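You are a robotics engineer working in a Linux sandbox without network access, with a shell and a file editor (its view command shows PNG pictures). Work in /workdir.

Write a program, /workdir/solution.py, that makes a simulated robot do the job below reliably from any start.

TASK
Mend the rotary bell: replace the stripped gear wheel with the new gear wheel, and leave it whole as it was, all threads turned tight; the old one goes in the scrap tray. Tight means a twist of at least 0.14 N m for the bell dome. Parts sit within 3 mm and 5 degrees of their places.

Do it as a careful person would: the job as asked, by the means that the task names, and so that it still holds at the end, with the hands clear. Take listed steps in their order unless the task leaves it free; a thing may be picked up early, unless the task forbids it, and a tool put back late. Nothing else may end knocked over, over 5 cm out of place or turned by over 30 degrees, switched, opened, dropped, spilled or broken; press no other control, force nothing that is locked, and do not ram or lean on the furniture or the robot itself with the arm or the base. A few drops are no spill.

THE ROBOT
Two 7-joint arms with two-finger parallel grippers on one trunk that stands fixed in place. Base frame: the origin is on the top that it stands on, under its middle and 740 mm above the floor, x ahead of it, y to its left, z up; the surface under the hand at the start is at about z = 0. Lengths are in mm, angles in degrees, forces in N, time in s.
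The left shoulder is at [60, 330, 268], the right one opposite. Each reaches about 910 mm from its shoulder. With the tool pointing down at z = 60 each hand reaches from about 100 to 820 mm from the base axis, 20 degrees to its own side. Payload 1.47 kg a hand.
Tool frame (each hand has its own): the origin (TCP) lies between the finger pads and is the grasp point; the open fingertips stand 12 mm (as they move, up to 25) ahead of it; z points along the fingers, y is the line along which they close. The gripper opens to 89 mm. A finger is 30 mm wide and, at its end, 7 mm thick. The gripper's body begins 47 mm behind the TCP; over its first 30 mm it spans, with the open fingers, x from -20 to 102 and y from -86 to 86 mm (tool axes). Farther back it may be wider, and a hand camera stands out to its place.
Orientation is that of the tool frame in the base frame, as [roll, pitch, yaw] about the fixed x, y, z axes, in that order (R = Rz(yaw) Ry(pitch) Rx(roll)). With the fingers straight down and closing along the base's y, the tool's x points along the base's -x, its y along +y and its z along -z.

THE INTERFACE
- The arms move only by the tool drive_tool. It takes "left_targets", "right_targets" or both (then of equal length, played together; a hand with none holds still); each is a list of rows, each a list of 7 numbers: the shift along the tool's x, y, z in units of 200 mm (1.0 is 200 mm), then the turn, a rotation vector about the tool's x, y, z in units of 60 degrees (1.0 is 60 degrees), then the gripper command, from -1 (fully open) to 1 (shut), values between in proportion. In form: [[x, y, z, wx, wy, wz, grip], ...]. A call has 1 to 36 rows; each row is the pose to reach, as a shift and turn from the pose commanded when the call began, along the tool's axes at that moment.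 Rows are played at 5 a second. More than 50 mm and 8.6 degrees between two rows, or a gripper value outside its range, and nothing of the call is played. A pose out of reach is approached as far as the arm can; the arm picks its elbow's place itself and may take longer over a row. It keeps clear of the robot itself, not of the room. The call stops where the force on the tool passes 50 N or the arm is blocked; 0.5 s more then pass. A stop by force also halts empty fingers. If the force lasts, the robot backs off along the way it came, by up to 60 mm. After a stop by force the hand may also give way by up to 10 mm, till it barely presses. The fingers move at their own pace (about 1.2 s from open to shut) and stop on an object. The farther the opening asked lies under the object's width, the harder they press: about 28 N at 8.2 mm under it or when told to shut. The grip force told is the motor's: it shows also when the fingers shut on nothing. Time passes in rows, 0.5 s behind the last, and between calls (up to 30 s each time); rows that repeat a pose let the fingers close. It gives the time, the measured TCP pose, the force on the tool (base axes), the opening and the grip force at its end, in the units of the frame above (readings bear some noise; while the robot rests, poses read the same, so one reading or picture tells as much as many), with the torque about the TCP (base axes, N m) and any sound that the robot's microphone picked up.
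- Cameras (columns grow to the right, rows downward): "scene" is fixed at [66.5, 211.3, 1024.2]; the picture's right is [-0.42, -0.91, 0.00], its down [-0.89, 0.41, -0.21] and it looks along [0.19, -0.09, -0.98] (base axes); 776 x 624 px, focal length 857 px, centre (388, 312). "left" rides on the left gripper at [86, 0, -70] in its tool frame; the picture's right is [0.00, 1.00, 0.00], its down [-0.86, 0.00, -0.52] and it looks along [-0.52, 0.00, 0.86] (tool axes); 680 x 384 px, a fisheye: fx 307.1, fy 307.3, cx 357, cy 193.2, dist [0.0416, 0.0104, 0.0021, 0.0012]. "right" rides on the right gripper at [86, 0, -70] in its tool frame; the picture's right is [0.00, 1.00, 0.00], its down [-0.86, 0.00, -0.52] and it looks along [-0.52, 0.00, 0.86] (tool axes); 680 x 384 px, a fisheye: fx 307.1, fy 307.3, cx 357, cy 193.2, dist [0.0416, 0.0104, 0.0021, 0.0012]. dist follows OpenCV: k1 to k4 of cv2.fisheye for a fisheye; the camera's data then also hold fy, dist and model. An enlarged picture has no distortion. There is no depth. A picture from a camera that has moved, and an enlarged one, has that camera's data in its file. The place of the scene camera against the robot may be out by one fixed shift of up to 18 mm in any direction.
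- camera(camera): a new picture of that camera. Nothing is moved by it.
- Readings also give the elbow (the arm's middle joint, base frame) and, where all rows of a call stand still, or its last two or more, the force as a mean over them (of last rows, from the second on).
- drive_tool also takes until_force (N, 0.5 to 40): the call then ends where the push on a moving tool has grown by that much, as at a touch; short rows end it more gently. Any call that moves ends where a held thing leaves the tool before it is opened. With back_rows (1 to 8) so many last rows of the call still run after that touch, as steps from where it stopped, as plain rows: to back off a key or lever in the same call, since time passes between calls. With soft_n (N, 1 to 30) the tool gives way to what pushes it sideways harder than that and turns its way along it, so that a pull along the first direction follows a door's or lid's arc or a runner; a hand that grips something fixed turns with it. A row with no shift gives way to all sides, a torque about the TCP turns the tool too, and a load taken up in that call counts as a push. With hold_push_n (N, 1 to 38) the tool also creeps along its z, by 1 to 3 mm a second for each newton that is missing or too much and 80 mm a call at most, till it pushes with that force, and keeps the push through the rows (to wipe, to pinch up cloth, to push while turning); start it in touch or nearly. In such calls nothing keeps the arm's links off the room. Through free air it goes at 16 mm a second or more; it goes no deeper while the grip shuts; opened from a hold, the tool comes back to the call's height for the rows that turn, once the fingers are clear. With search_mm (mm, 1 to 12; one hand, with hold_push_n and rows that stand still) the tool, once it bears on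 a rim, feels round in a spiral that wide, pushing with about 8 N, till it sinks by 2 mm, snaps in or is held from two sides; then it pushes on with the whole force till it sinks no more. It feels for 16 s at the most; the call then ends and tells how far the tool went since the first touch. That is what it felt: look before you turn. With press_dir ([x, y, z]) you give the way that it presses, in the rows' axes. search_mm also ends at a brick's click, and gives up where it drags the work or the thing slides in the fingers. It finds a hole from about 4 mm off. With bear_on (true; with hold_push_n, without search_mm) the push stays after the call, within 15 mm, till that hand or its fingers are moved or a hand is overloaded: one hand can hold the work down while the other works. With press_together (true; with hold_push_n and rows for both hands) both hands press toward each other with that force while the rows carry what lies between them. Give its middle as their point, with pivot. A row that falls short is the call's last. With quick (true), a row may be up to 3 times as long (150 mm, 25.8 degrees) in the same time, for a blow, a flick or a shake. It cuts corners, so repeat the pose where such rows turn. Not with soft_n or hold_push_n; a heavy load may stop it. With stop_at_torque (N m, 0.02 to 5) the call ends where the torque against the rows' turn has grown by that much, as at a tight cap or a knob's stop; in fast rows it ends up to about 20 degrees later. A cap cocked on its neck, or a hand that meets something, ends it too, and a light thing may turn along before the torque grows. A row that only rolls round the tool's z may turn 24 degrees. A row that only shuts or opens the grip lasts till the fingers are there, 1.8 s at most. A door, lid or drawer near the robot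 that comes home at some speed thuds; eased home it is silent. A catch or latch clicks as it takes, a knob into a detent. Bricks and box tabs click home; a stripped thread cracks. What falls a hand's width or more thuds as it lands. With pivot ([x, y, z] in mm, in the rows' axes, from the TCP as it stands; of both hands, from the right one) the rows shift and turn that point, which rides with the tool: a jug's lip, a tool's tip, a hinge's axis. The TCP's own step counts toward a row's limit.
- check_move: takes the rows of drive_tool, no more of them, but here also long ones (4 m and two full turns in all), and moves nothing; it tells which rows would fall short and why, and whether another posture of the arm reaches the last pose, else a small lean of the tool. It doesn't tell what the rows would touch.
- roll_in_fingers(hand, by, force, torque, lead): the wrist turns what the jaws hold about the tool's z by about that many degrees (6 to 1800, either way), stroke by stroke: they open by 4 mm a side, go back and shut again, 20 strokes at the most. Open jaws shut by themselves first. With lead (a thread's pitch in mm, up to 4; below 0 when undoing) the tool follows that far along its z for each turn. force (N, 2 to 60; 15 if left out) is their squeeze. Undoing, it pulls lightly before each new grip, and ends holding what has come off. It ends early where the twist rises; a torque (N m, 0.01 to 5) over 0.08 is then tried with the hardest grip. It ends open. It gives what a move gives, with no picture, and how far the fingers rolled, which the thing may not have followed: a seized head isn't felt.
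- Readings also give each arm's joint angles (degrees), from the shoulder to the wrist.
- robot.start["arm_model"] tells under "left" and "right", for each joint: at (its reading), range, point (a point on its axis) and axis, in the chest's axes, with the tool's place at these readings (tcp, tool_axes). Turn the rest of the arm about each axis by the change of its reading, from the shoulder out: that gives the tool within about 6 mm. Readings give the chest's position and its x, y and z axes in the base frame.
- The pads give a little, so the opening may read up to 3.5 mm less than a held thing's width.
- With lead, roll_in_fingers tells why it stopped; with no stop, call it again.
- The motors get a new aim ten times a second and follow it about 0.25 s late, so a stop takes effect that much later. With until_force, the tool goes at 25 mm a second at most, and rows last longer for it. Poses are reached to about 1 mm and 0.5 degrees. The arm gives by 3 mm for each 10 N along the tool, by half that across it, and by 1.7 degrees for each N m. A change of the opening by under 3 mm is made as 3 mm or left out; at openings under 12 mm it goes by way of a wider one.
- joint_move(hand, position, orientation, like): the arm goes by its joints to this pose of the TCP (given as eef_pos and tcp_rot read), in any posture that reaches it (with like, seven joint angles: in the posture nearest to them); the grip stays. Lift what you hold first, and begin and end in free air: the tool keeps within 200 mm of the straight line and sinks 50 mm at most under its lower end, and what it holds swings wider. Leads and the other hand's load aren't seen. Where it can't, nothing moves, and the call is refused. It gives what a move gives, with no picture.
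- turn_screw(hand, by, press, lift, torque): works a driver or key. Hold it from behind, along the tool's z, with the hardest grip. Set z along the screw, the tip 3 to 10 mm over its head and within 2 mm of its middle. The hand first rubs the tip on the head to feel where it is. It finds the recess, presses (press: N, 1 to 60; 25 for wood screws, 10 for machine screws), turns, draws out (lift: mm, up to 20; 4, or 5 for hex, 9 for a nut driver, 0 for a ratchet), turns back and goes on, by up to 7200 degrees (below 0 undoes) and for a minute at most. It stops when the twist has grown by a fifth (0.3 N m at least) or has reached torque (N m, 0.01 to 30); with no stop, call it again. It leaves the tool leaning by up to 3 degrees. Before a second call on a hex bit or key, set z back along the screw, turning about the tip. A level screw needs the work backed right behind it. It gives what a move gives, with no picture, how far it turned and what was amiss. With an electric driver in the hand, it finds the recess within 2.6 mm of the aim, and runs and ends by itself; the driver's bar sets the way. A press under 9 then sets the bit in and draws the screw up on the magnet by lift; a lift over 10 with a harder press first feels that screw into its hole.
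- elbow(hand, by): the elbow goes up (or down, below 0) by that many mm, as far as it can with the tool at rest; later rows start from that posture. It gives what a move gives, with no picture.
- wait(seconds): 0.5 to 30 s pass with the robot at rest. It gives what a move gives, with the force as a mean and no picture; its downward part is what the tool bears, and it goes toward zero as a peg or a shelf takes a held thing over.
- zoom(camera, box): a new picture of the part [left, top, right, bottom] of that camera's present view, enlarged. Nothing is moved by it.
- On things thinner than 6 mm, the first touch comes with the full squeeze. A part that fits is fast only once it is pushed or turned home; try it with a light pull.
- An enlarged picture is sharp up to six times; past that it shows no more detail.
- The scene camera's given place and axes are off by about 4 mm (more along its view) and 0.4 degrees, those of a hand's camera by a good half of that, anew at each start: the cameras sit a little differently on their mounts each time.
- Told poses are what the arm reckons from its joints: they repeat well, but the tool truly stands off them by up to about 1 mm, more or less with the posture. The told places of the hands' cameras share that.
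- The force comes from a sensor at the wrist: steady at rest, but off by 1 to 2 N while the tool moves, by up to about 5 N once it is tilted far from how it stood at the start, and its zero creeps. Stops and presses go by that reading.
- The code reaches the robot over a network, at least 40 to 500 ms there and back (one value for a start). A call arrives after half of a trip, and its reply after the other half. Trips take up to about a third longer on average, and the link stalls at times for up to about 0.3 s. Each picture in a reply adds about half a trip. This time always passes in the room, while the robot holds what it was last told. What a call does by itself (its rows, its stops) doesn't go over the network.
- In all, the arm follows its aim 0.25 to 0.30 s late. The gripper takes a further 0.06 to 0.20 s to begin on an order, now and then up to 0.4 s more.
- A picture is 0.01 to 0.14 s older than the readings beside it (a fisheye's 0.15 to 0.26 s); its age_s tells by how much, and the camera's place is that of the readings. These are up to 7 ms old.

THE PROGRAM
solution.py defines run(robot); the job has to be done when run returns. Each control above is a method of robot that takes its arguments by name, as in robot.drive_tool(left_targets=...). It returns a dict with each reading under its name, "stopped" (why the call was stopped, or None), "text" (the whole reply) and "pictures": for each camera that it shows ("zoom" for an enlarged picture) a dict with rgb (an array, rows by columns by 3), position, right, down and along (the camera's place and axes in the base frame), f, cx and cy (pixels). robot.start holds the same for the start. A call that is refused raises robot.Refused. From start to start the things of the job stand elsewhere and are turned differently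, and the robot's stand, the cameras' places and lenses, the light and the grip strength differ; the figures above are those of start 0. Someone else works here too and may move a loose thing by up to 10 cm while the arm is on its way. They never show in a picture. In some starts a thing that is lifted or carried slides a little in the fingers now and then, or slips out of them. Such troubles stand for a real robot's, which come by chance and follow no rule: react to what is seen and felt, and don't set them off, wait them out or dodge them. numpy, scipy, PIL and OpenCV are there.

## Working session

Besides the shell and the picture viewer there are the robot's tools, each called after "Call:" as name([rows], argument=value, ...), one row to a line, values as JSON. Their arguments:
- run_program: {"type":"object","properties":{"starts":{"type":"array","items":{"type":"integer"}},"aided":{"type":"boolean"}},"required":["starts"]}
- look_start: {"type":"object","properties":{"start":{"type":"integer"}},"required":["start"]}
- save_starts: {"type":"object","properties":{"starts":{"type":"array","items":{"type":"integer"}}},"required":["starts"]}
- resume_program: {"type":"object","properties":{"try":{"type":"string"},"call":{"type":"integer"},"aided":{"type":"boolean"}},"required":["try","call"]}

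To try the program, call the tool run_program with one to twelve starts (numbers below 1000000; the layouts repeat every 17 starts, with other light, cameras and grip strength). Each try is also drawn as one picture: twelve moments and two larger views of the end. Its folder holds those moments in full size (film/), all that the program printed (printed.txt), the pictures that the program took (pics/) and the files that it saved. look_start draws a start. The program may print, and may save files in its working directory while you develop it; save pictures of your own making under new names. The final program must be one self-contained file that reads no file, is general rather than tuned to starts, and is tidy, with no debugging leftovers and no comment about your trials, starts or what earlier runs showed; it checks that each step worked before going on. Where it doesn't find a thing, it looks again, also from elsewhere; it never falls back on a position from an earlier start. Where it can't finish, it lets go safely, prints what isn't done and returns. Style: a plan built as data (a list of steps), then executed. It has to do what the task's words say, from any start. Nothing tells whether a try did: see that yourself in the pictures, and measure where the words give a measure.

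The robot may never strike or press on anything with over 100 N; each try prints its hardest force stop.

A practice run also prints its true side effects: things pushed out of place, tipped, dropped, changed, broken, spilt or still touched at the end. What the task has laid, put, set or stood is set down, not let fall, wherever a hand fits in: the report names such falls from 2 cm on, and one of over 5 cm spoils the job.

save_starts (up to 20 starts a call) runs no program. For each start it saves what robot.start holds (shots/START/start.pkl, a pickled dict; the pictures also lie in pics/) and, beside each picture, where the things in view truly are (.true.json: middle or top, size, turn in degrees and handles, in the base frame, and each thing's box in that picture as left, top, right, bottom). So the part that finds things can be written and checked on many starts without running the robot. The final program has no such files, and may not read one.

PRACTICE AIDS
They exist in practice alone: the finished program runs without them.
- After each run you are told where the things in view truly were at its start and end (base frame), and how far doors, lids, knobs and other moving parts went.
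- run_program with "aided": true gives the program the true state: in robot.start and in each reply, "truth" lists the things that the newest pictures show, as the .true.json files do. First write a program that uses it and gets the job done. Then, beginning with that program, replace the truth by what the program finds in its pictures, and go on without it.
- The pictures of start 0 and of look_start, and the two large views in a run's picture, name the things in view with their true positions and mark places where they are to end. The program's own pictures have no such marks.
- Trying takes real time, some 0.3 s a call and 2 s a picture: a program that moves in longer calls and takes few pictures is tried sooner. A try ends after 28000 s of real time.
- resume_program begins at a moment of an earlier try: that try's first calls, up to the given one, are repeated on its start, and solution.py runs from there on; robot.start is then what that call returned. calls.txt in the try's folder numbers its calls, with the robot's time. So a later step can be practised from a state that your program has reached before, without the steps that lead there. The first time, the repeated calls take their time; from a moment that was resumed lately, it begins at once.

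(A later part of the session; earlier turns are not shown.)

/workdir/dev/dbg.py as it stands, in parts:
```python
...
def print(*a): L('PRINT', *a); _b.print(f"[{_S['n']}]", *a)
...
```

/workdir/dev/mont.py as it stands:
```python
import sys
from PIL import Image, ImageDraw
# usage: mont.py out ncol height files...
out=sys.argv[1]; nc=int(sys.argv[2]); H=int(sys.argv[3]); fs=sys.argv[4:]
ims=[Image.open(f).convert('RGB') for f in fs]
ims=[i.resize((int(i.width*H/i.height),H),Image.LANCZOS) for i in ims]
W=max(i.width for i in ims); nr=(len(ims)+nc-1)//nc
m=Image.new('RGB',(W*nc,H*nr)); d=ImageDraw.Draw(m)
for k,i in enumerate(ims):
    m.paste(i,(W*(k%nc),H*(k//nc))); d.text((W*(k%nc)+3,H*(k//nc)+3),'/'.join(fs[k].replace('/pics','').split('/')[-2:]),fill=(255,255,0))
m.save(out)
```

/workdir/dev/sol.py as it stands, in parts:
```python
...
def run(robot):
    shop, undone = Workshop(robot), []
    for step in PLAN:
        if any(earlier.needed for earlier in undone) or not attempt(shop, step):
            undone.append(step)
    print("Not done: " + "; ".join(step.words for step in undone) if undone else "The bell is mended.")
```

View /tmp/works.png

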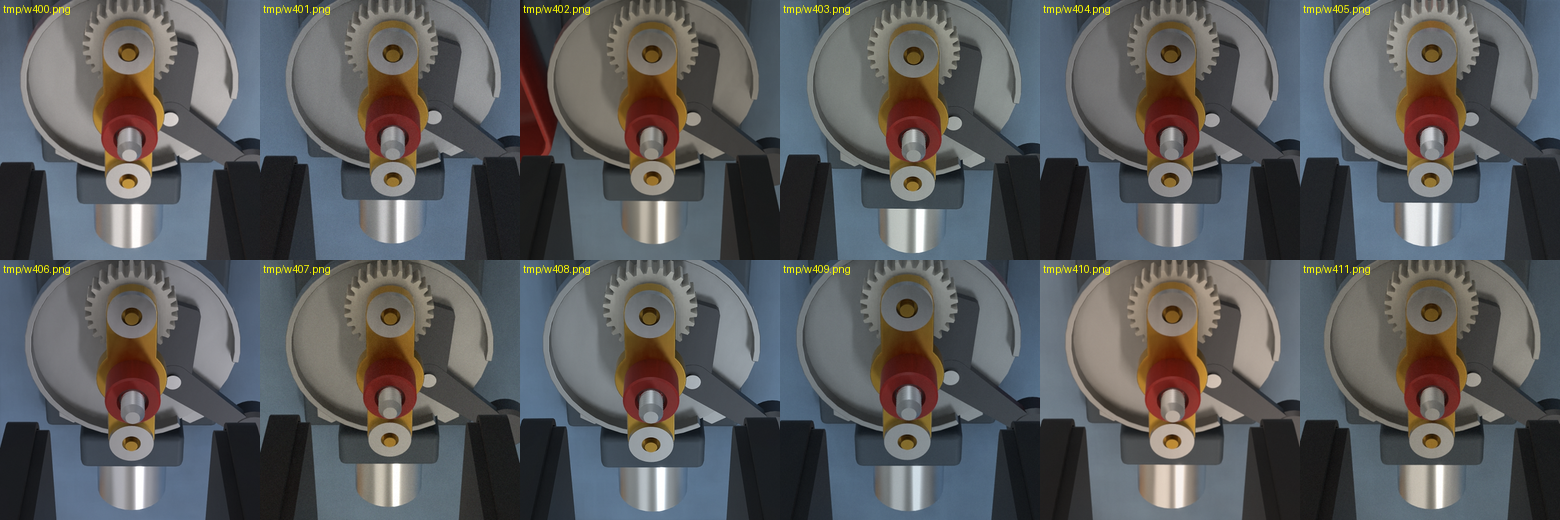

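Call:
run_program(starts=[412,413,414,415,416,417,418,419,420,421,422,423], aided=false)

```text
start 412: the program ran to its end; ended at 634 s after 395 calls; force stops 0; side effects: none; picture: runs/058_start412/film.png
truly, at the start (base frame, mm): new gear wheel middle [224.0, 12.0, 6.0], turned -27.0 degrees; bell dome middle [318.0, 20.0, 74.0], turned -90.0 degrees; bell scrap top [393.0, -22.0, 4.0], turned -85.0 degrees; bell leaflet middle [577.0, 124.0, 133.0], turned -92.0 degrees; bell parts board middle [388.0, 190.0, 10.0], turned -90.0 degrees; thumb lever middle [296.0, 36.0, 56.0], turned to -0.0 degrees (shut 0.0, open 24.0); blue plug middle [387.0, -288.0, 6.0], turned 90.0 degrees; scrap tray middle [393.0, -22.0, 13.0], turned -85.0 degrees; blue lead middle [288.0, -320.0, 3.0]; blue plug middle [387.0, -352.0, 6.0], turned 90.0 degrees; black plug middle [387.0, -398.0, 6.0], turned 90.0 degrees; black lead middle [288.0, -430.0, 3.0]; black plug middle [387.0, -462.0, 6.0], turned 90.0 degrees
truly, at the end (base frame, mm): new gear wheel middle [318.0, 5.0, 61.0], turned -21.0 degrees; bell striker middle [318.0, 20.0, 64.0], turned -90.0 degrees; retaining collar middle [318.0, 20.0, 75.0], turned -91.0 degrees; bell dome middle [318.0, 20.0, 74.0], turned 43.0 degrees; stripped gear wheel middle [392.0, -25.0, 10.0], turned -155.0 degrees; bell scrap top [393.0, -22.0, 4.0], turned -85.0 degrees; thumb lever middle [296.0, 36.0, 56.0], turned to -0.0 degrees (shut 0.0, open 24.0); scrap tray middle [393.0, -22.0, 13.0], turned -85.0 degrees; bell parts board middle [388.0, 189.0, 10.0], turned -90.0 degrees; bell leaflet middle [577.0, 124.0, 133.0], turned -92.0 degrees; black lead middle [288.0, -430.0, 3.0];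 white plug middle [387.0, -507.0, 6.0], turned 90.0 degrees; black plug middle [387.0, -462.0, 6.0], turned 90.0 degrees; black plug middle [387.0, -398.0, 6.0], turned 90.0 degrees; blue lead middle [288.0, -320.0, 3.0]; blue plug middle [387.0, -352.0, 6.0], turned 90.0 degrees
truly, parts that move: thumb lever turns from 0 (shut) to 24 (open) degrees: -0 at the start, -0 to -0 on the way, -0 at the end
The bell is mended.

start 413: the program ran to its end; ended at 623 s after 359 calls; force stops 0; side effects: none; picture: runs/058_start413/film.png
truly, at the start (base frame, mm): new gear wheel middle [340.0, -18.0, 6.0], turned 114.0 degrees; bell dome middle [268.0, 70.0, 74.0], turned -90.0 degrees; bell scrap top [213.0, -90.0, 4.0], turned 144.0 degrees; bell leaflet middle [546.0, 29.0, 133.0], turned -93.0 degrees; bell parts board middle [338.0, 240.0, 10.0], turned -90.0 degrees; thumb lever middle [246.0, 86.0, 56.0], turned to -0.0 degrees (shut 0.0, open 24.0); blue plug middle [337.0, -238.0, 6.0], turned 90.0 degrees; scrap tray middle [213.0, -90.0, 13.0], turned 144.0 degrees; blue plug middle [337.0, -302.0, 6.0], turned 90.0 degrees; blue lead middle [238.0, -270.0, 3.0]; black plug middle [337.0, -348.0, 6.0], turned 90.0 degrees; black plug middle [337.0, -412.0, 6.0], turned 90.0 degrees; black lead middle [238.0, -380.0, 3.0]
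truly, at the end (base frame, mm): bell dome middle [268.0, 70.0, 74.0], turned 45.0 degrees; stripped gear wheel middle [209.0, -95.0, 10.0], turned -119.0 degrees; bell scrap top [213.0, -90.0, 4.0], turned 144.0 degrees; thumb lever middle [246.0, 86.0, 56.0], turned to -0.0 degrees (shut 0.0, open 24.0); scrap tray middle [213.0, -90.0, 13.0], turned 144.0 degrees; bell parts board middle [338.0, 240.0, 10.0], turned -91.0 degrees; bell leaflet middle [546.0, 29.0, 133.0], turned -93.0 degrees; white plug middle [337.0, -457.0, 6.0], turned 90.0 degrees; black plug middle [337.0, -412.0, 6.0], turned 90.0 degrees; black lead middle [238.0, -380.0, 3.0]; black plug middle [337.0, -348.0, 6.0], turned 90.0 degrees; blue plug middle [337.0, -302.0, 6.0], turned 90.0 degrees; blue plug middle [337.0, -238.0, 6.0], turned 90.0 degrees; blue lead middle [238.0, -270.0, 3.0]
truly, parts that move: thumb lever turns from 0 (shut) to 24 (open) degrees: -0 at the start, -0 to -0 on the way, -0 at the end
The bell is mended.

start 414: the program ran to its end; ended at 667 s after 364 calls; force stops 0; side effects: none; picture: runs/058_start414/film.png
truly, at the start (base frame, mm): new gear wheel middle [265.0, -40.0, 6.0], turned 26.0 degrees; bell dome middle [268.0, 170.0, 74.0], turned -90.0 degrees; bell scrap top [145.0, -14.0, 4.0], turned -96.0 degrees; bell parts board middle [338.0, 340.0, 10.0], turned -90.0 degrees; bell leaflet middle [554.0, 225.0, 133.0], turned -88.0 degrees; thumb lever middle [246.0, 186.0, 56.0], turned to -0.0 degrees (shut 0.0, open 24.0); blue plug middle [337.0, -138.0, 6.0], turned 90.0 degrees; blue plug middle [337.0, -202.0, 6.0], turned 90.0 degrees; pedal ball race middle [278.0, 700.0, 23.0], turned -90.0 degrees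; scrap tray middle [145.0, -14.0, 13.0], turned -96.0 degrees; blue lead middle [238.0, -170.0, 3.0]; pedal ball race middle [215.0, 693.0, 23.0], turned -90.0 degrees
truly, at the end (base frame, mm): bell dome middle [268.0, 170.0, 74.0], turned 46.0 degrees; stripped gear wheel middle [146.0, -14.0, 10.0], turned -26.0 degrees; bell scrap top [145.0, -14.0, 4.0], turned -96.0 degrees; thumb lever middle [246.0, 186.0, 56.0], turned to -0.0 degrees (shut 0.0, open 24.0); bell parts board middle [337.0, 340.0, 10.0], turned -90.0 degrees; scrap tray middle [145.0, -14.0, 13.0], turned -96.0 degrees; bell leaflet middle [554.0, 225.0, 133.0], turned -88.0 degrees; white plug middle [337.0, -357.0, 6.0], turned 90.0 degrees; black plug middle [337.0, -312.0, 6.0], turned 90.0 degrees; blue plug middle [337.0, -138.0, 6.0], turned 90.0 degrees; black lead middle [238.0, -280.0, 3.0]; blue lead middle [238.0, -170.0, 3.0]; black plug middle [337.0, -248.0, 6.0], turned 90.0 degrees; blue plug middle [337.0, -202.0, 6.0], turned 90.0 degrees
truly, parts that move: thumb lever turns from 0 (shut) to 24 (open) degrees: -0 at the start, -0 to -0 on the way, -0 at the end
The bell is mended.

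start 415: the program ran to its end; ended at 1068 s after 718 calls; force stops 0; side effects: none; picture: runs/058_start415/film.png
truly, at the start (base frame, mm): new gear wheel middle [376.0, -73.0, 6.0], turned 9.0 degrees; bell dome middle [318.0, 20.0, 74.0], turned -90.0 degrees; bell scrap top [187.0, -157.0, 4.0], turned 50.0 degrees; thumb lever middle [296.0, 36.0, 56.0], turned to -0.0 degrees (shut 0.0, open 24.0); bell leaflet middle [550.0, 69.0, 133.0], turned -93.0 degrees; bell parts board middle [388.0, 190.0, 10.0], turned -90.0 degrees; blue plug middle [387.0, -288.0, 6.0], turned 90.0 degrees; scrap tray middle [187.0, -157.0, 13.0], turned 50.0 degrees; blue lead middle [288.0, -320.0, 3.0]; blue plug middle [387.0, -352.0, 6.0], turned 90.0 degrees
truly, at the end (base frame, mm): new gear wheel middle [318.0, 5.0, 61.0], turned -7.0 degrees; bell striker middle [318.0, 20.0, 64.0], turned -89.0 degrees; retaining collar middle [318.0, 20.0, 75.0], turned 112.0 degrees; bell dome middle [318.0, 20.0, 74.0], turned 62.0 degrees; stripped gear wheel middle [190.0, -164.0, 10.0], turned -60.0 degrees; bell scrap top [187.0, -157.0, 4.0], turned 50.0 degrees; thumb lever middle [296.0, 36.0, 56.0], turned to -0.0 degrees (shut 0.0, open 24.0); bell leaflet middle [550.0, 69.0, 133.0], turned -93.0 degrees; bell parts board middle [390.0, 190.0, 10.0], turned -90.0 degrees; scrap tray middle [187.0, -157.0, 13.0], turned 50.0 degrees; black lead middle [287.0, -430.0, 3.0]; white plug middle [387.0, -507.0, 6.0], turned 90.0 degrees; black plug middle [387.0, -462.0, 6.0], turned 90.0 degrees; black plug middle [387.0, -398.0, 6.0], turned 90.0 degrees; blue lead middle [288.0, -320.0, 3.0]; blue plug middle [387.0, -352.0, 6.0], turned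 90.0 degrees
truly, parts that move: thumb lever turns from 0 (shut) to 24 (open) degrees: -0 at the start, -0 to -0 on the way, -0 at the end
put the collar back: the part slipped out of the fingers
put the collar back: the part slipped out of the fingers
snap the collar home: the collar did not snap, so it is taken to be upside down
The bell is mended.

start 416: the program ran to its end; ended at 817 s after 497 calls; force stops 0; side effects: none; picture: runs/058_start416/film.png
truly, at the start (base frame, mm): new gear wheel middle [218.0, 23.0, 6.0], turned 6.0 degrees; bell dome middle [318.0, 120.0, 74.0], turned -90.0 degrees; bell scrap top [261.0, -98.0, 4.0], turned -61.0 degrees; thumb lever middle [296.0, 136.0, 56.0], turned to -0.0 degrees (shut 0.0, open 24.0); bell leaflet middle [576.0, 208.0, 133.0], turned -96.0 degrees; bell parts board middle [388.0, 290.0, 10.0], turned -90.0 degrees; blue plug middle [387.0, -188.0, 6.0], turned 90.0 degrees; scrap tray middle [261.0, -98.0, 13.0], turned -61.0 degrees; blue plug middle [387.0, -252.0, 6.0], turned 90.0 degrees; blue lead middle [288.0, -220.0, 3.0]; black plug middle [387.0, -298.0, 6.0], turned 90.0 degrees
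truly, at the end (base frame, mm): bell dome middle [318.0, 120.0, 74.0], turned -10.0 degrees; stripped gear wheel middle [264.0, -103.0, 10.0], turned -131.0 degrees; bell scrap top [261.0, -98.0, 4.0], turned -61.0 degrees; thumb lever middle [296.0, 136.0, 56.0], turned to -0.0 degrees (shut 0.0, open 24.0); bell parts board middle [387.0, 289.0, 10.0], turned -89.0 degrees; bell leaflet middle [576.0, 208.0, 133.0], turned -96.0 degrees; scrap tray middle [261.0, -98.0, 13.0], turned -61.0 degrees; white plug middle [387.0, -407.0, 6.0], turned 90.0 degrees; black lead middle [287.0, -330.0, 3.0]; black plug middle [387.0, -362.0, 6.0], turned 90.0 degrees; blue plug middle [387.0, -188.0, 6.0], turned 90.0 degrees; black plug middle [387.0, -298.0, 6.0], turned 90.0 degrees; blue lead middle [288.0, -220.0, 3.0]; blue plug middle [387.0, -252.0, 6.0], turned 90.0 degrees
truly, parts that move: thumb lever turns from 0 (shut) to 24 (open) degrees: -0 at the start, -0 to -0 on the way, -0 at the end
unscrew the dome and set it aside: the fingers did not close on the bell dome
start the dome on its thread: the part slipped out of the fingers
start the dome on its thread: the hand did not get to [401. -61.  30.]: stopped in row 7 (left hand): the force on the tool changed by as much as was asked; the commanded pose now lies on the row's line, as far along as the tool got
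The bell is mended.

start 417: the program ran to its end; ended at 609 s after 379 calls; force stops 0; side effects: none; picture: runs/058_start417/film.png
truly, at the start (base frame, mm): new gear wheel middle [330.0, -8.0, 6.0], turned 180.0 degrees; bell dome middle [318.0, 120.0, 74.0], turned -90.0 degrees; bell scrap top [409.0, 97.0, 4.0], turned 92.0 degrees; thumb lever middle [296.0, 136.0, 56.0], turned to -0.0 degrees (shut 0.0, open 24.0); scrap tray middle [409.0, 97.0, 13.0], turned 92.0 degrees; bell leaflet middle [613.0, 100.0, 133.0], turned -89.0 degrees; blue plug middle [387.0, -188.0, 6.0], turned 90.0 degrees; bell parts board middle [388.0, 290.0, 10.0], turned -90.0 degrees; blue plug middle [387.0, -252.0, 6.0], turned 90.0 degrees; blue lead middle [288.0, -220.0, 3.0]; black plug middle [387.0, -298.0, 6.0], turned 90.0 degrees; black lead middle [288.0, -330.0, 3.0]
truly, at the end (base frame, mm): new gear wheel middle [318.0, 105.0, 61.0], turned 173.0 degrees; bell striker middle [318.0, 120.0, 64.0], turned -90.0 degrees; retaining collar middle [318.0, 120.0, 75.0], turned -81.0 degrees; bell dome middle [318.0, 120.0, 74.0], turned 38.0 degrees; stripped gear wheel middle [408.0, 96.0, 10.0], turned -161.0 degrees; bell scrap top [409.0, 97.0, 4.0], turned 92.0 degrees; thumb lever middle [296.0, 136.0, 56.0], turned to -0.0 degrees (shut 0.0, open 24.0); scrap tray middle [409.0, 97.0, 13.0], turned 92.0 degrees; bell parts board middle [387.0, 289.0, 10.0], turned -90.0 degrees; bell leaflet middle [613.0, 100.0, 133.0], turned -89.0 degrees; white plug middle [387.0, -407.0, 6.0], turned 90.0 degrees; black lead middle [288.0, -330.0, 3.0]; black plug middle [387.0, -362.0, 6.0], turned 90.0 degrees; blue plug middle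 [387.0, -188.0, 6.0], turned 90.0 degrees; black plug middle [387.0, -298.0, 6.0], turned 90.0 degrees; blue lead middle [288.0, -220.0, 3.0]
truly, parts that move: thumb lever turns from 0 (shut) to 24 (open) degrees: -0 at the start, -0 to -0 on the way, -0 at the end
The bell is mended.

start 418: the program ran to its end; ended at 650 s after 384 calls; force stops 0; side effects: none; picture: runs/058_start418/film.png
truly, at the start (base frame, mm): new gear wheel middle [166.0, 13.0, 6.0], turned -169.0 degrees; bell dome middle [268.0, 120.0, 74.0], turned -90.0 degrees; bell scrap top [331.0, -14.0, 4.0], turned -32.0 degrees; bell leaflet middle [556.0, 148.0, 133.0], turned -95.0 degrees; bell parts board middle [338.0, 290.0, 10.0], turned -90.0 degrees; thumb lever middle [246.0, 136.0, 56.0], turned to -0.0 degrees (shut 0.0, open 24.0); scrap tray middle [331.0, -14.0, 13.0], turned -32.0 degrees; blue plug middle [337.0, -188.0, 6.0], turned 90.0 degrees; blue lead middle [238.0, -220.0, 3.0]; blue plug middle [337.0, -252.0, 6.0], turned 90.0 degrees
truly, at the end (base frame, mm): new gear wheel middle [268.0, 106.0, 61.0], turned 159.0 degrees; bell striker middle [268.0, 120.0, 64.0], turned -90.0 degrees; retaining collar middle [268.0, 120.0, 75.0], turned -90.0 degrees; bell dome middle [268.0, 120.0, 74.0], turned 47.0 degrees; stripped gear wheel middle [331.0, -15.0, 10.0], turned -101.0 degrees; bell scrap top [331.0, -14.0, 4.0], turned -32.0 degrees; thumb lever middle [246.0, 136.0, 56.0], turned to -0.0 degrees (shut 0.0, open 24.0); scrap tray middle [331.0, -14.0, 13.0], turned -32.0 degrees; bell parts board middle [338.0, 289.0, 10.0], turned -90.0 degrees; bell leaflet middle [556.0, 148.0, 133.0], turned -95.0 degrees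; white plug middle [337.0, -407.0, 6.0], turned 90.0 degrees; black plug middle [337.0, -362.0, 6.0], turned 90.0 degrees; black lead middle [237.0, -330.0, 3.0]; black plug middle [337.0, -298.0, 6.0], turned 90.0 degrees; blue plug middle [337.0, -188.0, 6.0], turned 90.0 degrees; blue lead middle [238.0, -220.0, 3.0]
truly, parts that move: thumb lever turns from 0 (shut) to 24 (open) degrees: -0 at the start, -0 to -0 on the way, -0 at the end
The bell is mended.

start 419: the program ran to its end; ended at 776 s after 394 calls; force stops 0; side effects: none; picture: runs/058_start419/film.png
truly, at the start (base frame, mm): new gear wheel middle [350.0, -137.0, 6.0], turned -29.0 degrees; bell dome middle [318.0, -30.0, 74.0], turned -90.0 degrees; bell scrap top [412.0, -8.0, 4.0], turned -166.0 degrees; blue plug middle [387.0, -338.0, 6.0], turned 90.0 degrees; thumb lever middle [296.0, -14.0, 56.0], turned to -0.0 degrees (shut 0.0, open 24.0); blue plug middle [387.0, -402.0, 6.0], turned 90.0 degrees; blue lead middle [288.0, -370.0, 3.0]; bell parts board middle [388.0, 140.0, 10.0], turned -90.0 degrees; black plug middle [387.0, -448.0, 6.0], turned 90.0 degrees; scrap tray middle [412.0, -8.0, 13.0], turned -166.0 degrees; bell leaflet middle [608.0, -25.0, 133.0], turned -94.0 degrees; black lead middle [288.0, -480.0, 3.0]; black plug middle [387.0, -512.0, 6.0], turned 90.0 degrees; white plug middle [387.0, -557.0, 6.0], turned 90.0 degrees
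truly, at the end (base frame, mm): new gear wheel middle [318.0, -45.0, 61.0], turned -48.0 degrees; bell striker middle [318.0, -30.0, 64.0], turned -90.0 degrees; retaining collar middle [318.0, -30.0, 75.0], turned -90.0 degrees; bell dome middle [318.0, -30.0, 74.0], turned 45.0 degrees; stripped gear wheel middle [412.0, -10.0, 10.0], turned -90.0 degrees; bell scrap top [412.0, -8.0, 4.0], turned -166.0 degrees; thumb lever middle [296.0, -14.0, 56.0], turned to -0.0 degrees (shut 0.0, open 24.0); scrap tray middle [412.0, -8.0, 13.0], turned -166.0 degrees; bell parts board middle [388.0, 140.0, 10.0], turned -90.0 degrees; bell leaflet middle [608.0, -25.0, 133.0], turned -94.0 degrees; black lead middle [288.0, -480.0, 3.0]; black plug middle [387.0, -512.0, 6.0], turned 90.0 degrees; black plug middle [387.0, -448.0, 6.0], turned 90.0 degrees; white plug middle [387.0, -557.0, 6.0], turned 90.0 degrees; blue lead middle [288.0, -370.0, 3.0]; blue plug middle [387.0, -402.0, 6.0], turned 90.0 degrees
truly, parts that move: thumb lever turns from 0 (shut) to 24 (open) degrees: -0 at the start, -0 to -0 on the way, -0 at the end
The bell is mended.

start 420: the program ran to its end; ended at 550 s after 359 calls; force stops 0; side effects: none; picture: runs/058_start420/film.png
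truly, at the start (base frame, mm): new gear wheel middle [251.0, 101.0, 6.0], turned 35.0 degrees; bell dome middle [318.0, 120.0, 74.0], turned -90.0 degrees; bell scrap top [370.0, -3.0, 4.0], turned -58.0 degrees; scrap tray middle [370.0, -3.0, 13.0], turned -58.0 degrees; blue plug middle [387.0, -188.0, 6.0], turned 90.0 degrees; thumb lever middle [296.0, 136.0, 56.0], turned to -0.0 degrees (shut 0.0, open 24.0); bell leaflet middle [612.0, 111.0, 133.0], turned -93.0 degrees; blue plug middle [387.0, -252.0, 6.0], turned 90.0 degrees; blue lead middle [288.0, -220.0, 3.0]; black plug middle [387.0, -298.0, 6.0], turned 90.0 degrees; bell parts board middle [388.0, 290.0, 10.0], turned -90.0 degrees; black lead middle [288.0, -330.0, 3.0]; black plug middle [387.0, -362.0, 6.0], turned 90.0 degrees
truly, at the end (base frame, mm): bell dome middle [318.0, 120.0, 74.0], turned 45.0 degrees; stripped gear wheel middle [369.0, -3.0, 10.0], turned -125.0 degrees; bell scrap top [370.0, -3.0, 4.0], turned -58.0 degrees; thumb lever middle [296.0, 136.0, 56.0], turned to -0.0 degrees (shut 0.0, open 24.0); scrap tray middle [370.0, -3.0, 13.0], turned -58.0 degrees; bell parts board middle [389.0, 289.0, 10.0], turned -90.0 degrees; bell leaflet middle [612.0, 111.0, 133.0], turned -93.0 degrees; white plug middle [387.0, -407.0, 6.0], turned 90.0 degrees; black lead middle [288.0, -330.0, 3.0]; black plug middle [387.0, -362.0, 6.0], turned 90.0 degrees; blue plug middle [387.0, -188.0, 6.0], turned 90.0 degrees; black plug middle [387.0, -298.0, 6.0], turned 90.0 degrees; blue lead middle [288.0, -220.0, 3.0]; blue plug middle [387.0, -252.0, 6.0], turned 90.0 degrees
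truly, parts that move: thumb lever turns from 0 (shut) to 24 (open) degrees: -0 at the start, -0 to -0 on the way, -0 at the end
The bell is mended.

start 421: the program ran to its end; ended at 1171 s after 647 calls; force stops 0; side effects: none; picture: runs/058_start421/film.png
truly, at the start (base frame, mm): new gear wheel middle [171.0, 39.0, 6.0], turned 118.0 degrees; bell dome middle [318.0, 70.0, 74.0], turned -90.0 degrees; bell scrap top [365.0, -69.0, 4.0], turned -34.0 degrees; thumb lever middle [296.0, 86.0, 56.0], turned to -0.0 degrees (shut 0.0, open 24.0); bell parts board middle [388.0, 240.0, 10.0], turned -90.0 degrees; scrap tray middle [365.0, -69.0, 13.0], turned -34.0 degrees; blue plug middle [387.0, -238.0, 6.0], turned 90.0 degrees; blue lead middle [288.0, -270.0, 3.0]; blue plug middle [387.0, -302.0, 6.0], turned 90.0 degrees; bell leaflet middle [615.0, 80.0, 133.0], turned -90.0 degrees; black plug middle [387.0, -348.0, 6.0], turned 90.0 degrees; black lead middle [288.0, -380.0, 3.0]; black plug middle [387.0, -412.0, 6.0], turned 90.0 degrees
truly, at the end (base frame, mm): new gear wheel middle [318.0, 56.0, 61.0], turned 118.0 degrees; bell striker middle [318.0, 70.0, 64.0], turned -90.0 degrees; retaining collar middle [318.0, 70.0, 75.0], turned -54.0 degrees; bell dome middle [318.0, 70.0, 74.0], turned 37.0 degrees; stripped gear wheel middle [364.0, -70.0, 10.0], turned -132.0 degrees; bell scrap top [365.0, -69.0, 4.0], turned -34.0 degrees; thumb lever middle [296.0, 86.0, 56.0], turned to -0.0 degrees (shut 0.0, open 24.0); scrap tray middle [365.0, -69.0, 13.0], turned -34.0 degrees; bell parts board middle [388.0, 240.0, 10.0], turned -91.0 degrees; bell leaflet middle [615.0, 80.0, 133.0], turned -90.0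 degrees; black lead middle [288.0, -380.0, 3.0]; white plug middle [387.0, -457.0, 6.0], turned 90.0 degrees; black plug middle [387.0, -412.0, 6.0], turned 90.0 degrees; black plug middle [387.0, -348.0, 6.0], turned 90.0 degrees; blue plug middle [387.0, -238.0, 6.0], turned 90.0 degrees; blue plug middle [387.0, -302.0, 6.0], turned 90.0 degrees
truly, parts that move: thumb lever turns from 0 (shut) to 24 (open) degrees: -0 at the start, -0 to -0 on the way, -0 at the end
put the collar on its peg: the part slipped out of the fingers
put the striker on its peg: the part slipped out of the fingers
snap the collar home: the collar did not snap, so it is taken to be upside down
snap the collar home: the part slipped out of the fingers
The bell is mended.

start 422: the program ran to its end; ended at 648 s after 394 calls; force stops 0; side effects: none; picture: runs/058_start422/film.png
truly, at the start (base frame, mm): new gear wheel middle [426.0, 110.0, 6.0], turned 130.0 degrees; bell dome middle [318.0, 170.0, 74.0], turned -90.0 degrees; bell scrap top [284.0, -58.0, 4.0], turned 95.0 degrees; thumb lever middle [296.0, 186.0, 56.0], turned to -0.0 degrees (shut 0.0, open 24.0); bell leaflet middle [603.0, 154.0, 133.0], turned -87.0 degrees; blue plug middle [387.0, -138.0, 6.0], turned 90.0 degrees; scrap tray middle [284.0, -58.0, 13.0], turned 95.0 degrees; blue plug middle [387.0, -202.0, 6.0], turned 90.0 degrees; bell parts board middle [388.0, 340.0, 10.0], turned -90.0 degrees; black plug middle [387.0, -248.0, 6.0], turned 90.0 degrees; blue lead middle [288.0, -170.0, 3.0]
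truly, at the end (base frame, mm): new gear wheel middle [318.0, 156.0, 61.0], turned 132.0 degrees; bell striker middle [318.0, 170.0, 64.0], turned -89.0 degrees; retaining collar middle [318.0, 170.0, 75.0], turned -88.0 degrees; bell dome middle [318.0, 170.0, 74.0], turned 39.0 degrees; stripped gear wheel middle [283.0, -58.0, 10.0], turned 161.0 degrees; bell scrap top [284.0, -58.0, 4.0], turned 95.0 degrees; thumb lever middle [296.0, 186.0, 56.0], turned to -0.0 degrees (shut 0.0, open 24.0); bell parts board middle [389.0, 340.0, 10.0], turned -90.0 degrees; bell leaflet middle [603.0, 154.0, 133.0], turned -87.0 degrees; scrap tray middle [284.0, -58.0, 13.0], turned 95.0 degrees; white plug middle [387.0, -357.0, 6.0], turned 90.0 degrees; blue plug middle [387.0, -138.0, 6.0], turned 90.0 degrees; black lead middle [288.0, -280.0, 3.0]; black plug middle [387.0, -312.0, 6.0], turned 90.0 degrees; blue lead middle [288.0, -170.0, 3.0]; black plug middle [387.0, -248.0, 6.0], turned 90.0 degrees
truly, parts that move: thumb lever turns from 0 (shut) to 24 (open) degrees: -0 at the start, -0 to -0 on the way, -0 at the end
The bell is mended.

start 423: the program ran to its end; ended at 794 s after 470 calls; force stops 0; side effects: none; picture: runs/058_start423/film.png
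truly, at the start (base frame, mm): new gear wheel middle [378.0, 73.0, 6.0], turned -79.0 degrees; bell dome middle [318.0, 20.0, 74.0], turned -90.0 degrees; bell scrap top [269.0, -171.0, 4.0], turned 136.0 degrees; scrap tray middle [269.0, -171.0, 13.0], turned 136.0 degrees; thumb lever middle [296.0, 36.0, 56.0], turned to -0.0 degrees (shut 0.0, open 24.0); blue plug middle [387.0, -288.0, 6.0], turned 90.0 degrees; blue lead middle [288.0, -320.0, 3.0]; bell parts board middle [388.0, 190.0, 10.0], turned -90.0 degrees; blue plug middle [387.0, -352.0, 6.0], turned 90.0 degrees; bell leaflet middle [586.0, 62.0, 133.0], turned -99.0 degrees; black plug middle [387.0, -398.0, 6.0], turned 90.0 degrees; black lead middle [287.0, -430.0, 3.0]; black plug middle [387.0, -462.0, 6.0], turned 90.0 degrees
truly, at the end (base frame, mm): new gear wheel middle [318.0, 5.0, 61.0], turned 160.0 degrees; bell striker middle [318.0, 20.0, 64.0], turned -90.0 degrees; retaining collar middle [318.0, 20.0, 75.0], turned -22.0 degrees; bell dome middle [318.0, 20.0, 74.0], turned 39.0 degrees; stripped gear wheel middle [269.0, -172.0, 10.0], turned -115.0 degrees; bell scrap top [269.0, -171.0, 4.0], turned 136.0 degrees; thumb lever middle [296.0, 36.0, 56.0], turned to -0.0 degrees (shut 0.0, open 24.0); bell parts board middle [390.0, 189.0, 10.0], turned -90.0 degrees; bell leaflet middle [586.0, 62.0, 133.0], turned -99.0 degrees; scrap tray middle [269.0, -171.0, 13.0], turned 136.0 degrees; black lead middle [287.0, -430.0, 3.0]; white plug middle [387.0, -507.0, 6.0], turned 90.0 degrees; black plug middle [387.0, -462.0, 6.0], turned 90.0 degrees; black plug middle [387.0, -398.0, 6.0], turned 90.0 degrees; blue lead middle [288.0, -320.0, 3.0]; blue plug middle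 [387.0, -352.0, 6.0], turned 90.0 degrees
truly, parts that move: thumb lever turns from 0 (shut) to 24 (open) degrees: -0 at the start, -0 to -0 on the way, -0 at the end
put the collar on its peg: the part slipped out of the fingers
fit the new gear wheel: the part slipped out of the fingers
fit the new gear wheel: the part slipped out of the fingers
The bell is mended.
```

```bash
cd /workdir && python3 - <<'EOF'
import glob, subprocess
import numpy as np
from PIL import Image
files=[]
for d in sorted(glob.glob('runs/058_start*')):
    best=None
    for f in sorted(glob.glob(d+'/pics/*_zoom.png')):
        a=np.asarray(Image.open(f).convert('RGB')).astype(int)
        r,g,b=a[...,0],a[...,1],a[...,2]
        red=((r>1.8*g)&(r>1.6*b)&(r>50)).mean(); brass=((r>1.15*g)&(g>1.7*b)&(r>90)).mean()
        if 0.008<red<0.12 and brass>0.015: best=f
    im=Image.open(best); n=f'/tmp/w{d[-3:]}.png'; im.save(n); files.append(n); print(best, sorted(glob.glob(d+'/pics/*_zoom.png'))[-1][-12:])
subprocess.run(['python3','dev/mont.py','/tmp/works.png','6','260',*files])
EOF
cd runs/058_start416/pics; python3 /workdir/dev/mont.py /tmp/m416.png 8 170 $(ls *.png | tail -32)
```

```text
runs/058_start412/pics/389_zoom.png 439_zoom.png
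runs/058_start413/pics/352_zoom.png 405_zoom.png
runs/058_start414/pics/357_zoom.png 411_zoom.png
runs/058_start415/pics/725_zoom.png 775_zoom.png
runs/058_start416/pics/465_zoom.png 548_zoom.png
runs/058_start417/pics/354_zoom.png 424_zoom.png
runs/058_start418/pics/377_zoom.png 429_zoom.png
runs/058_start419/pics/390_zoom.png 444_zoom.png
runs/058_start420/pics/355_zoom.png 402_zoom.png
runs/058_start421/pics/648_zoom.png 705_zoom.png
runs/058_start422/pics/390_zoom.png 439_zoom.png
runs/058_start423/pics/468_zoom.png 518_zoom.png
```

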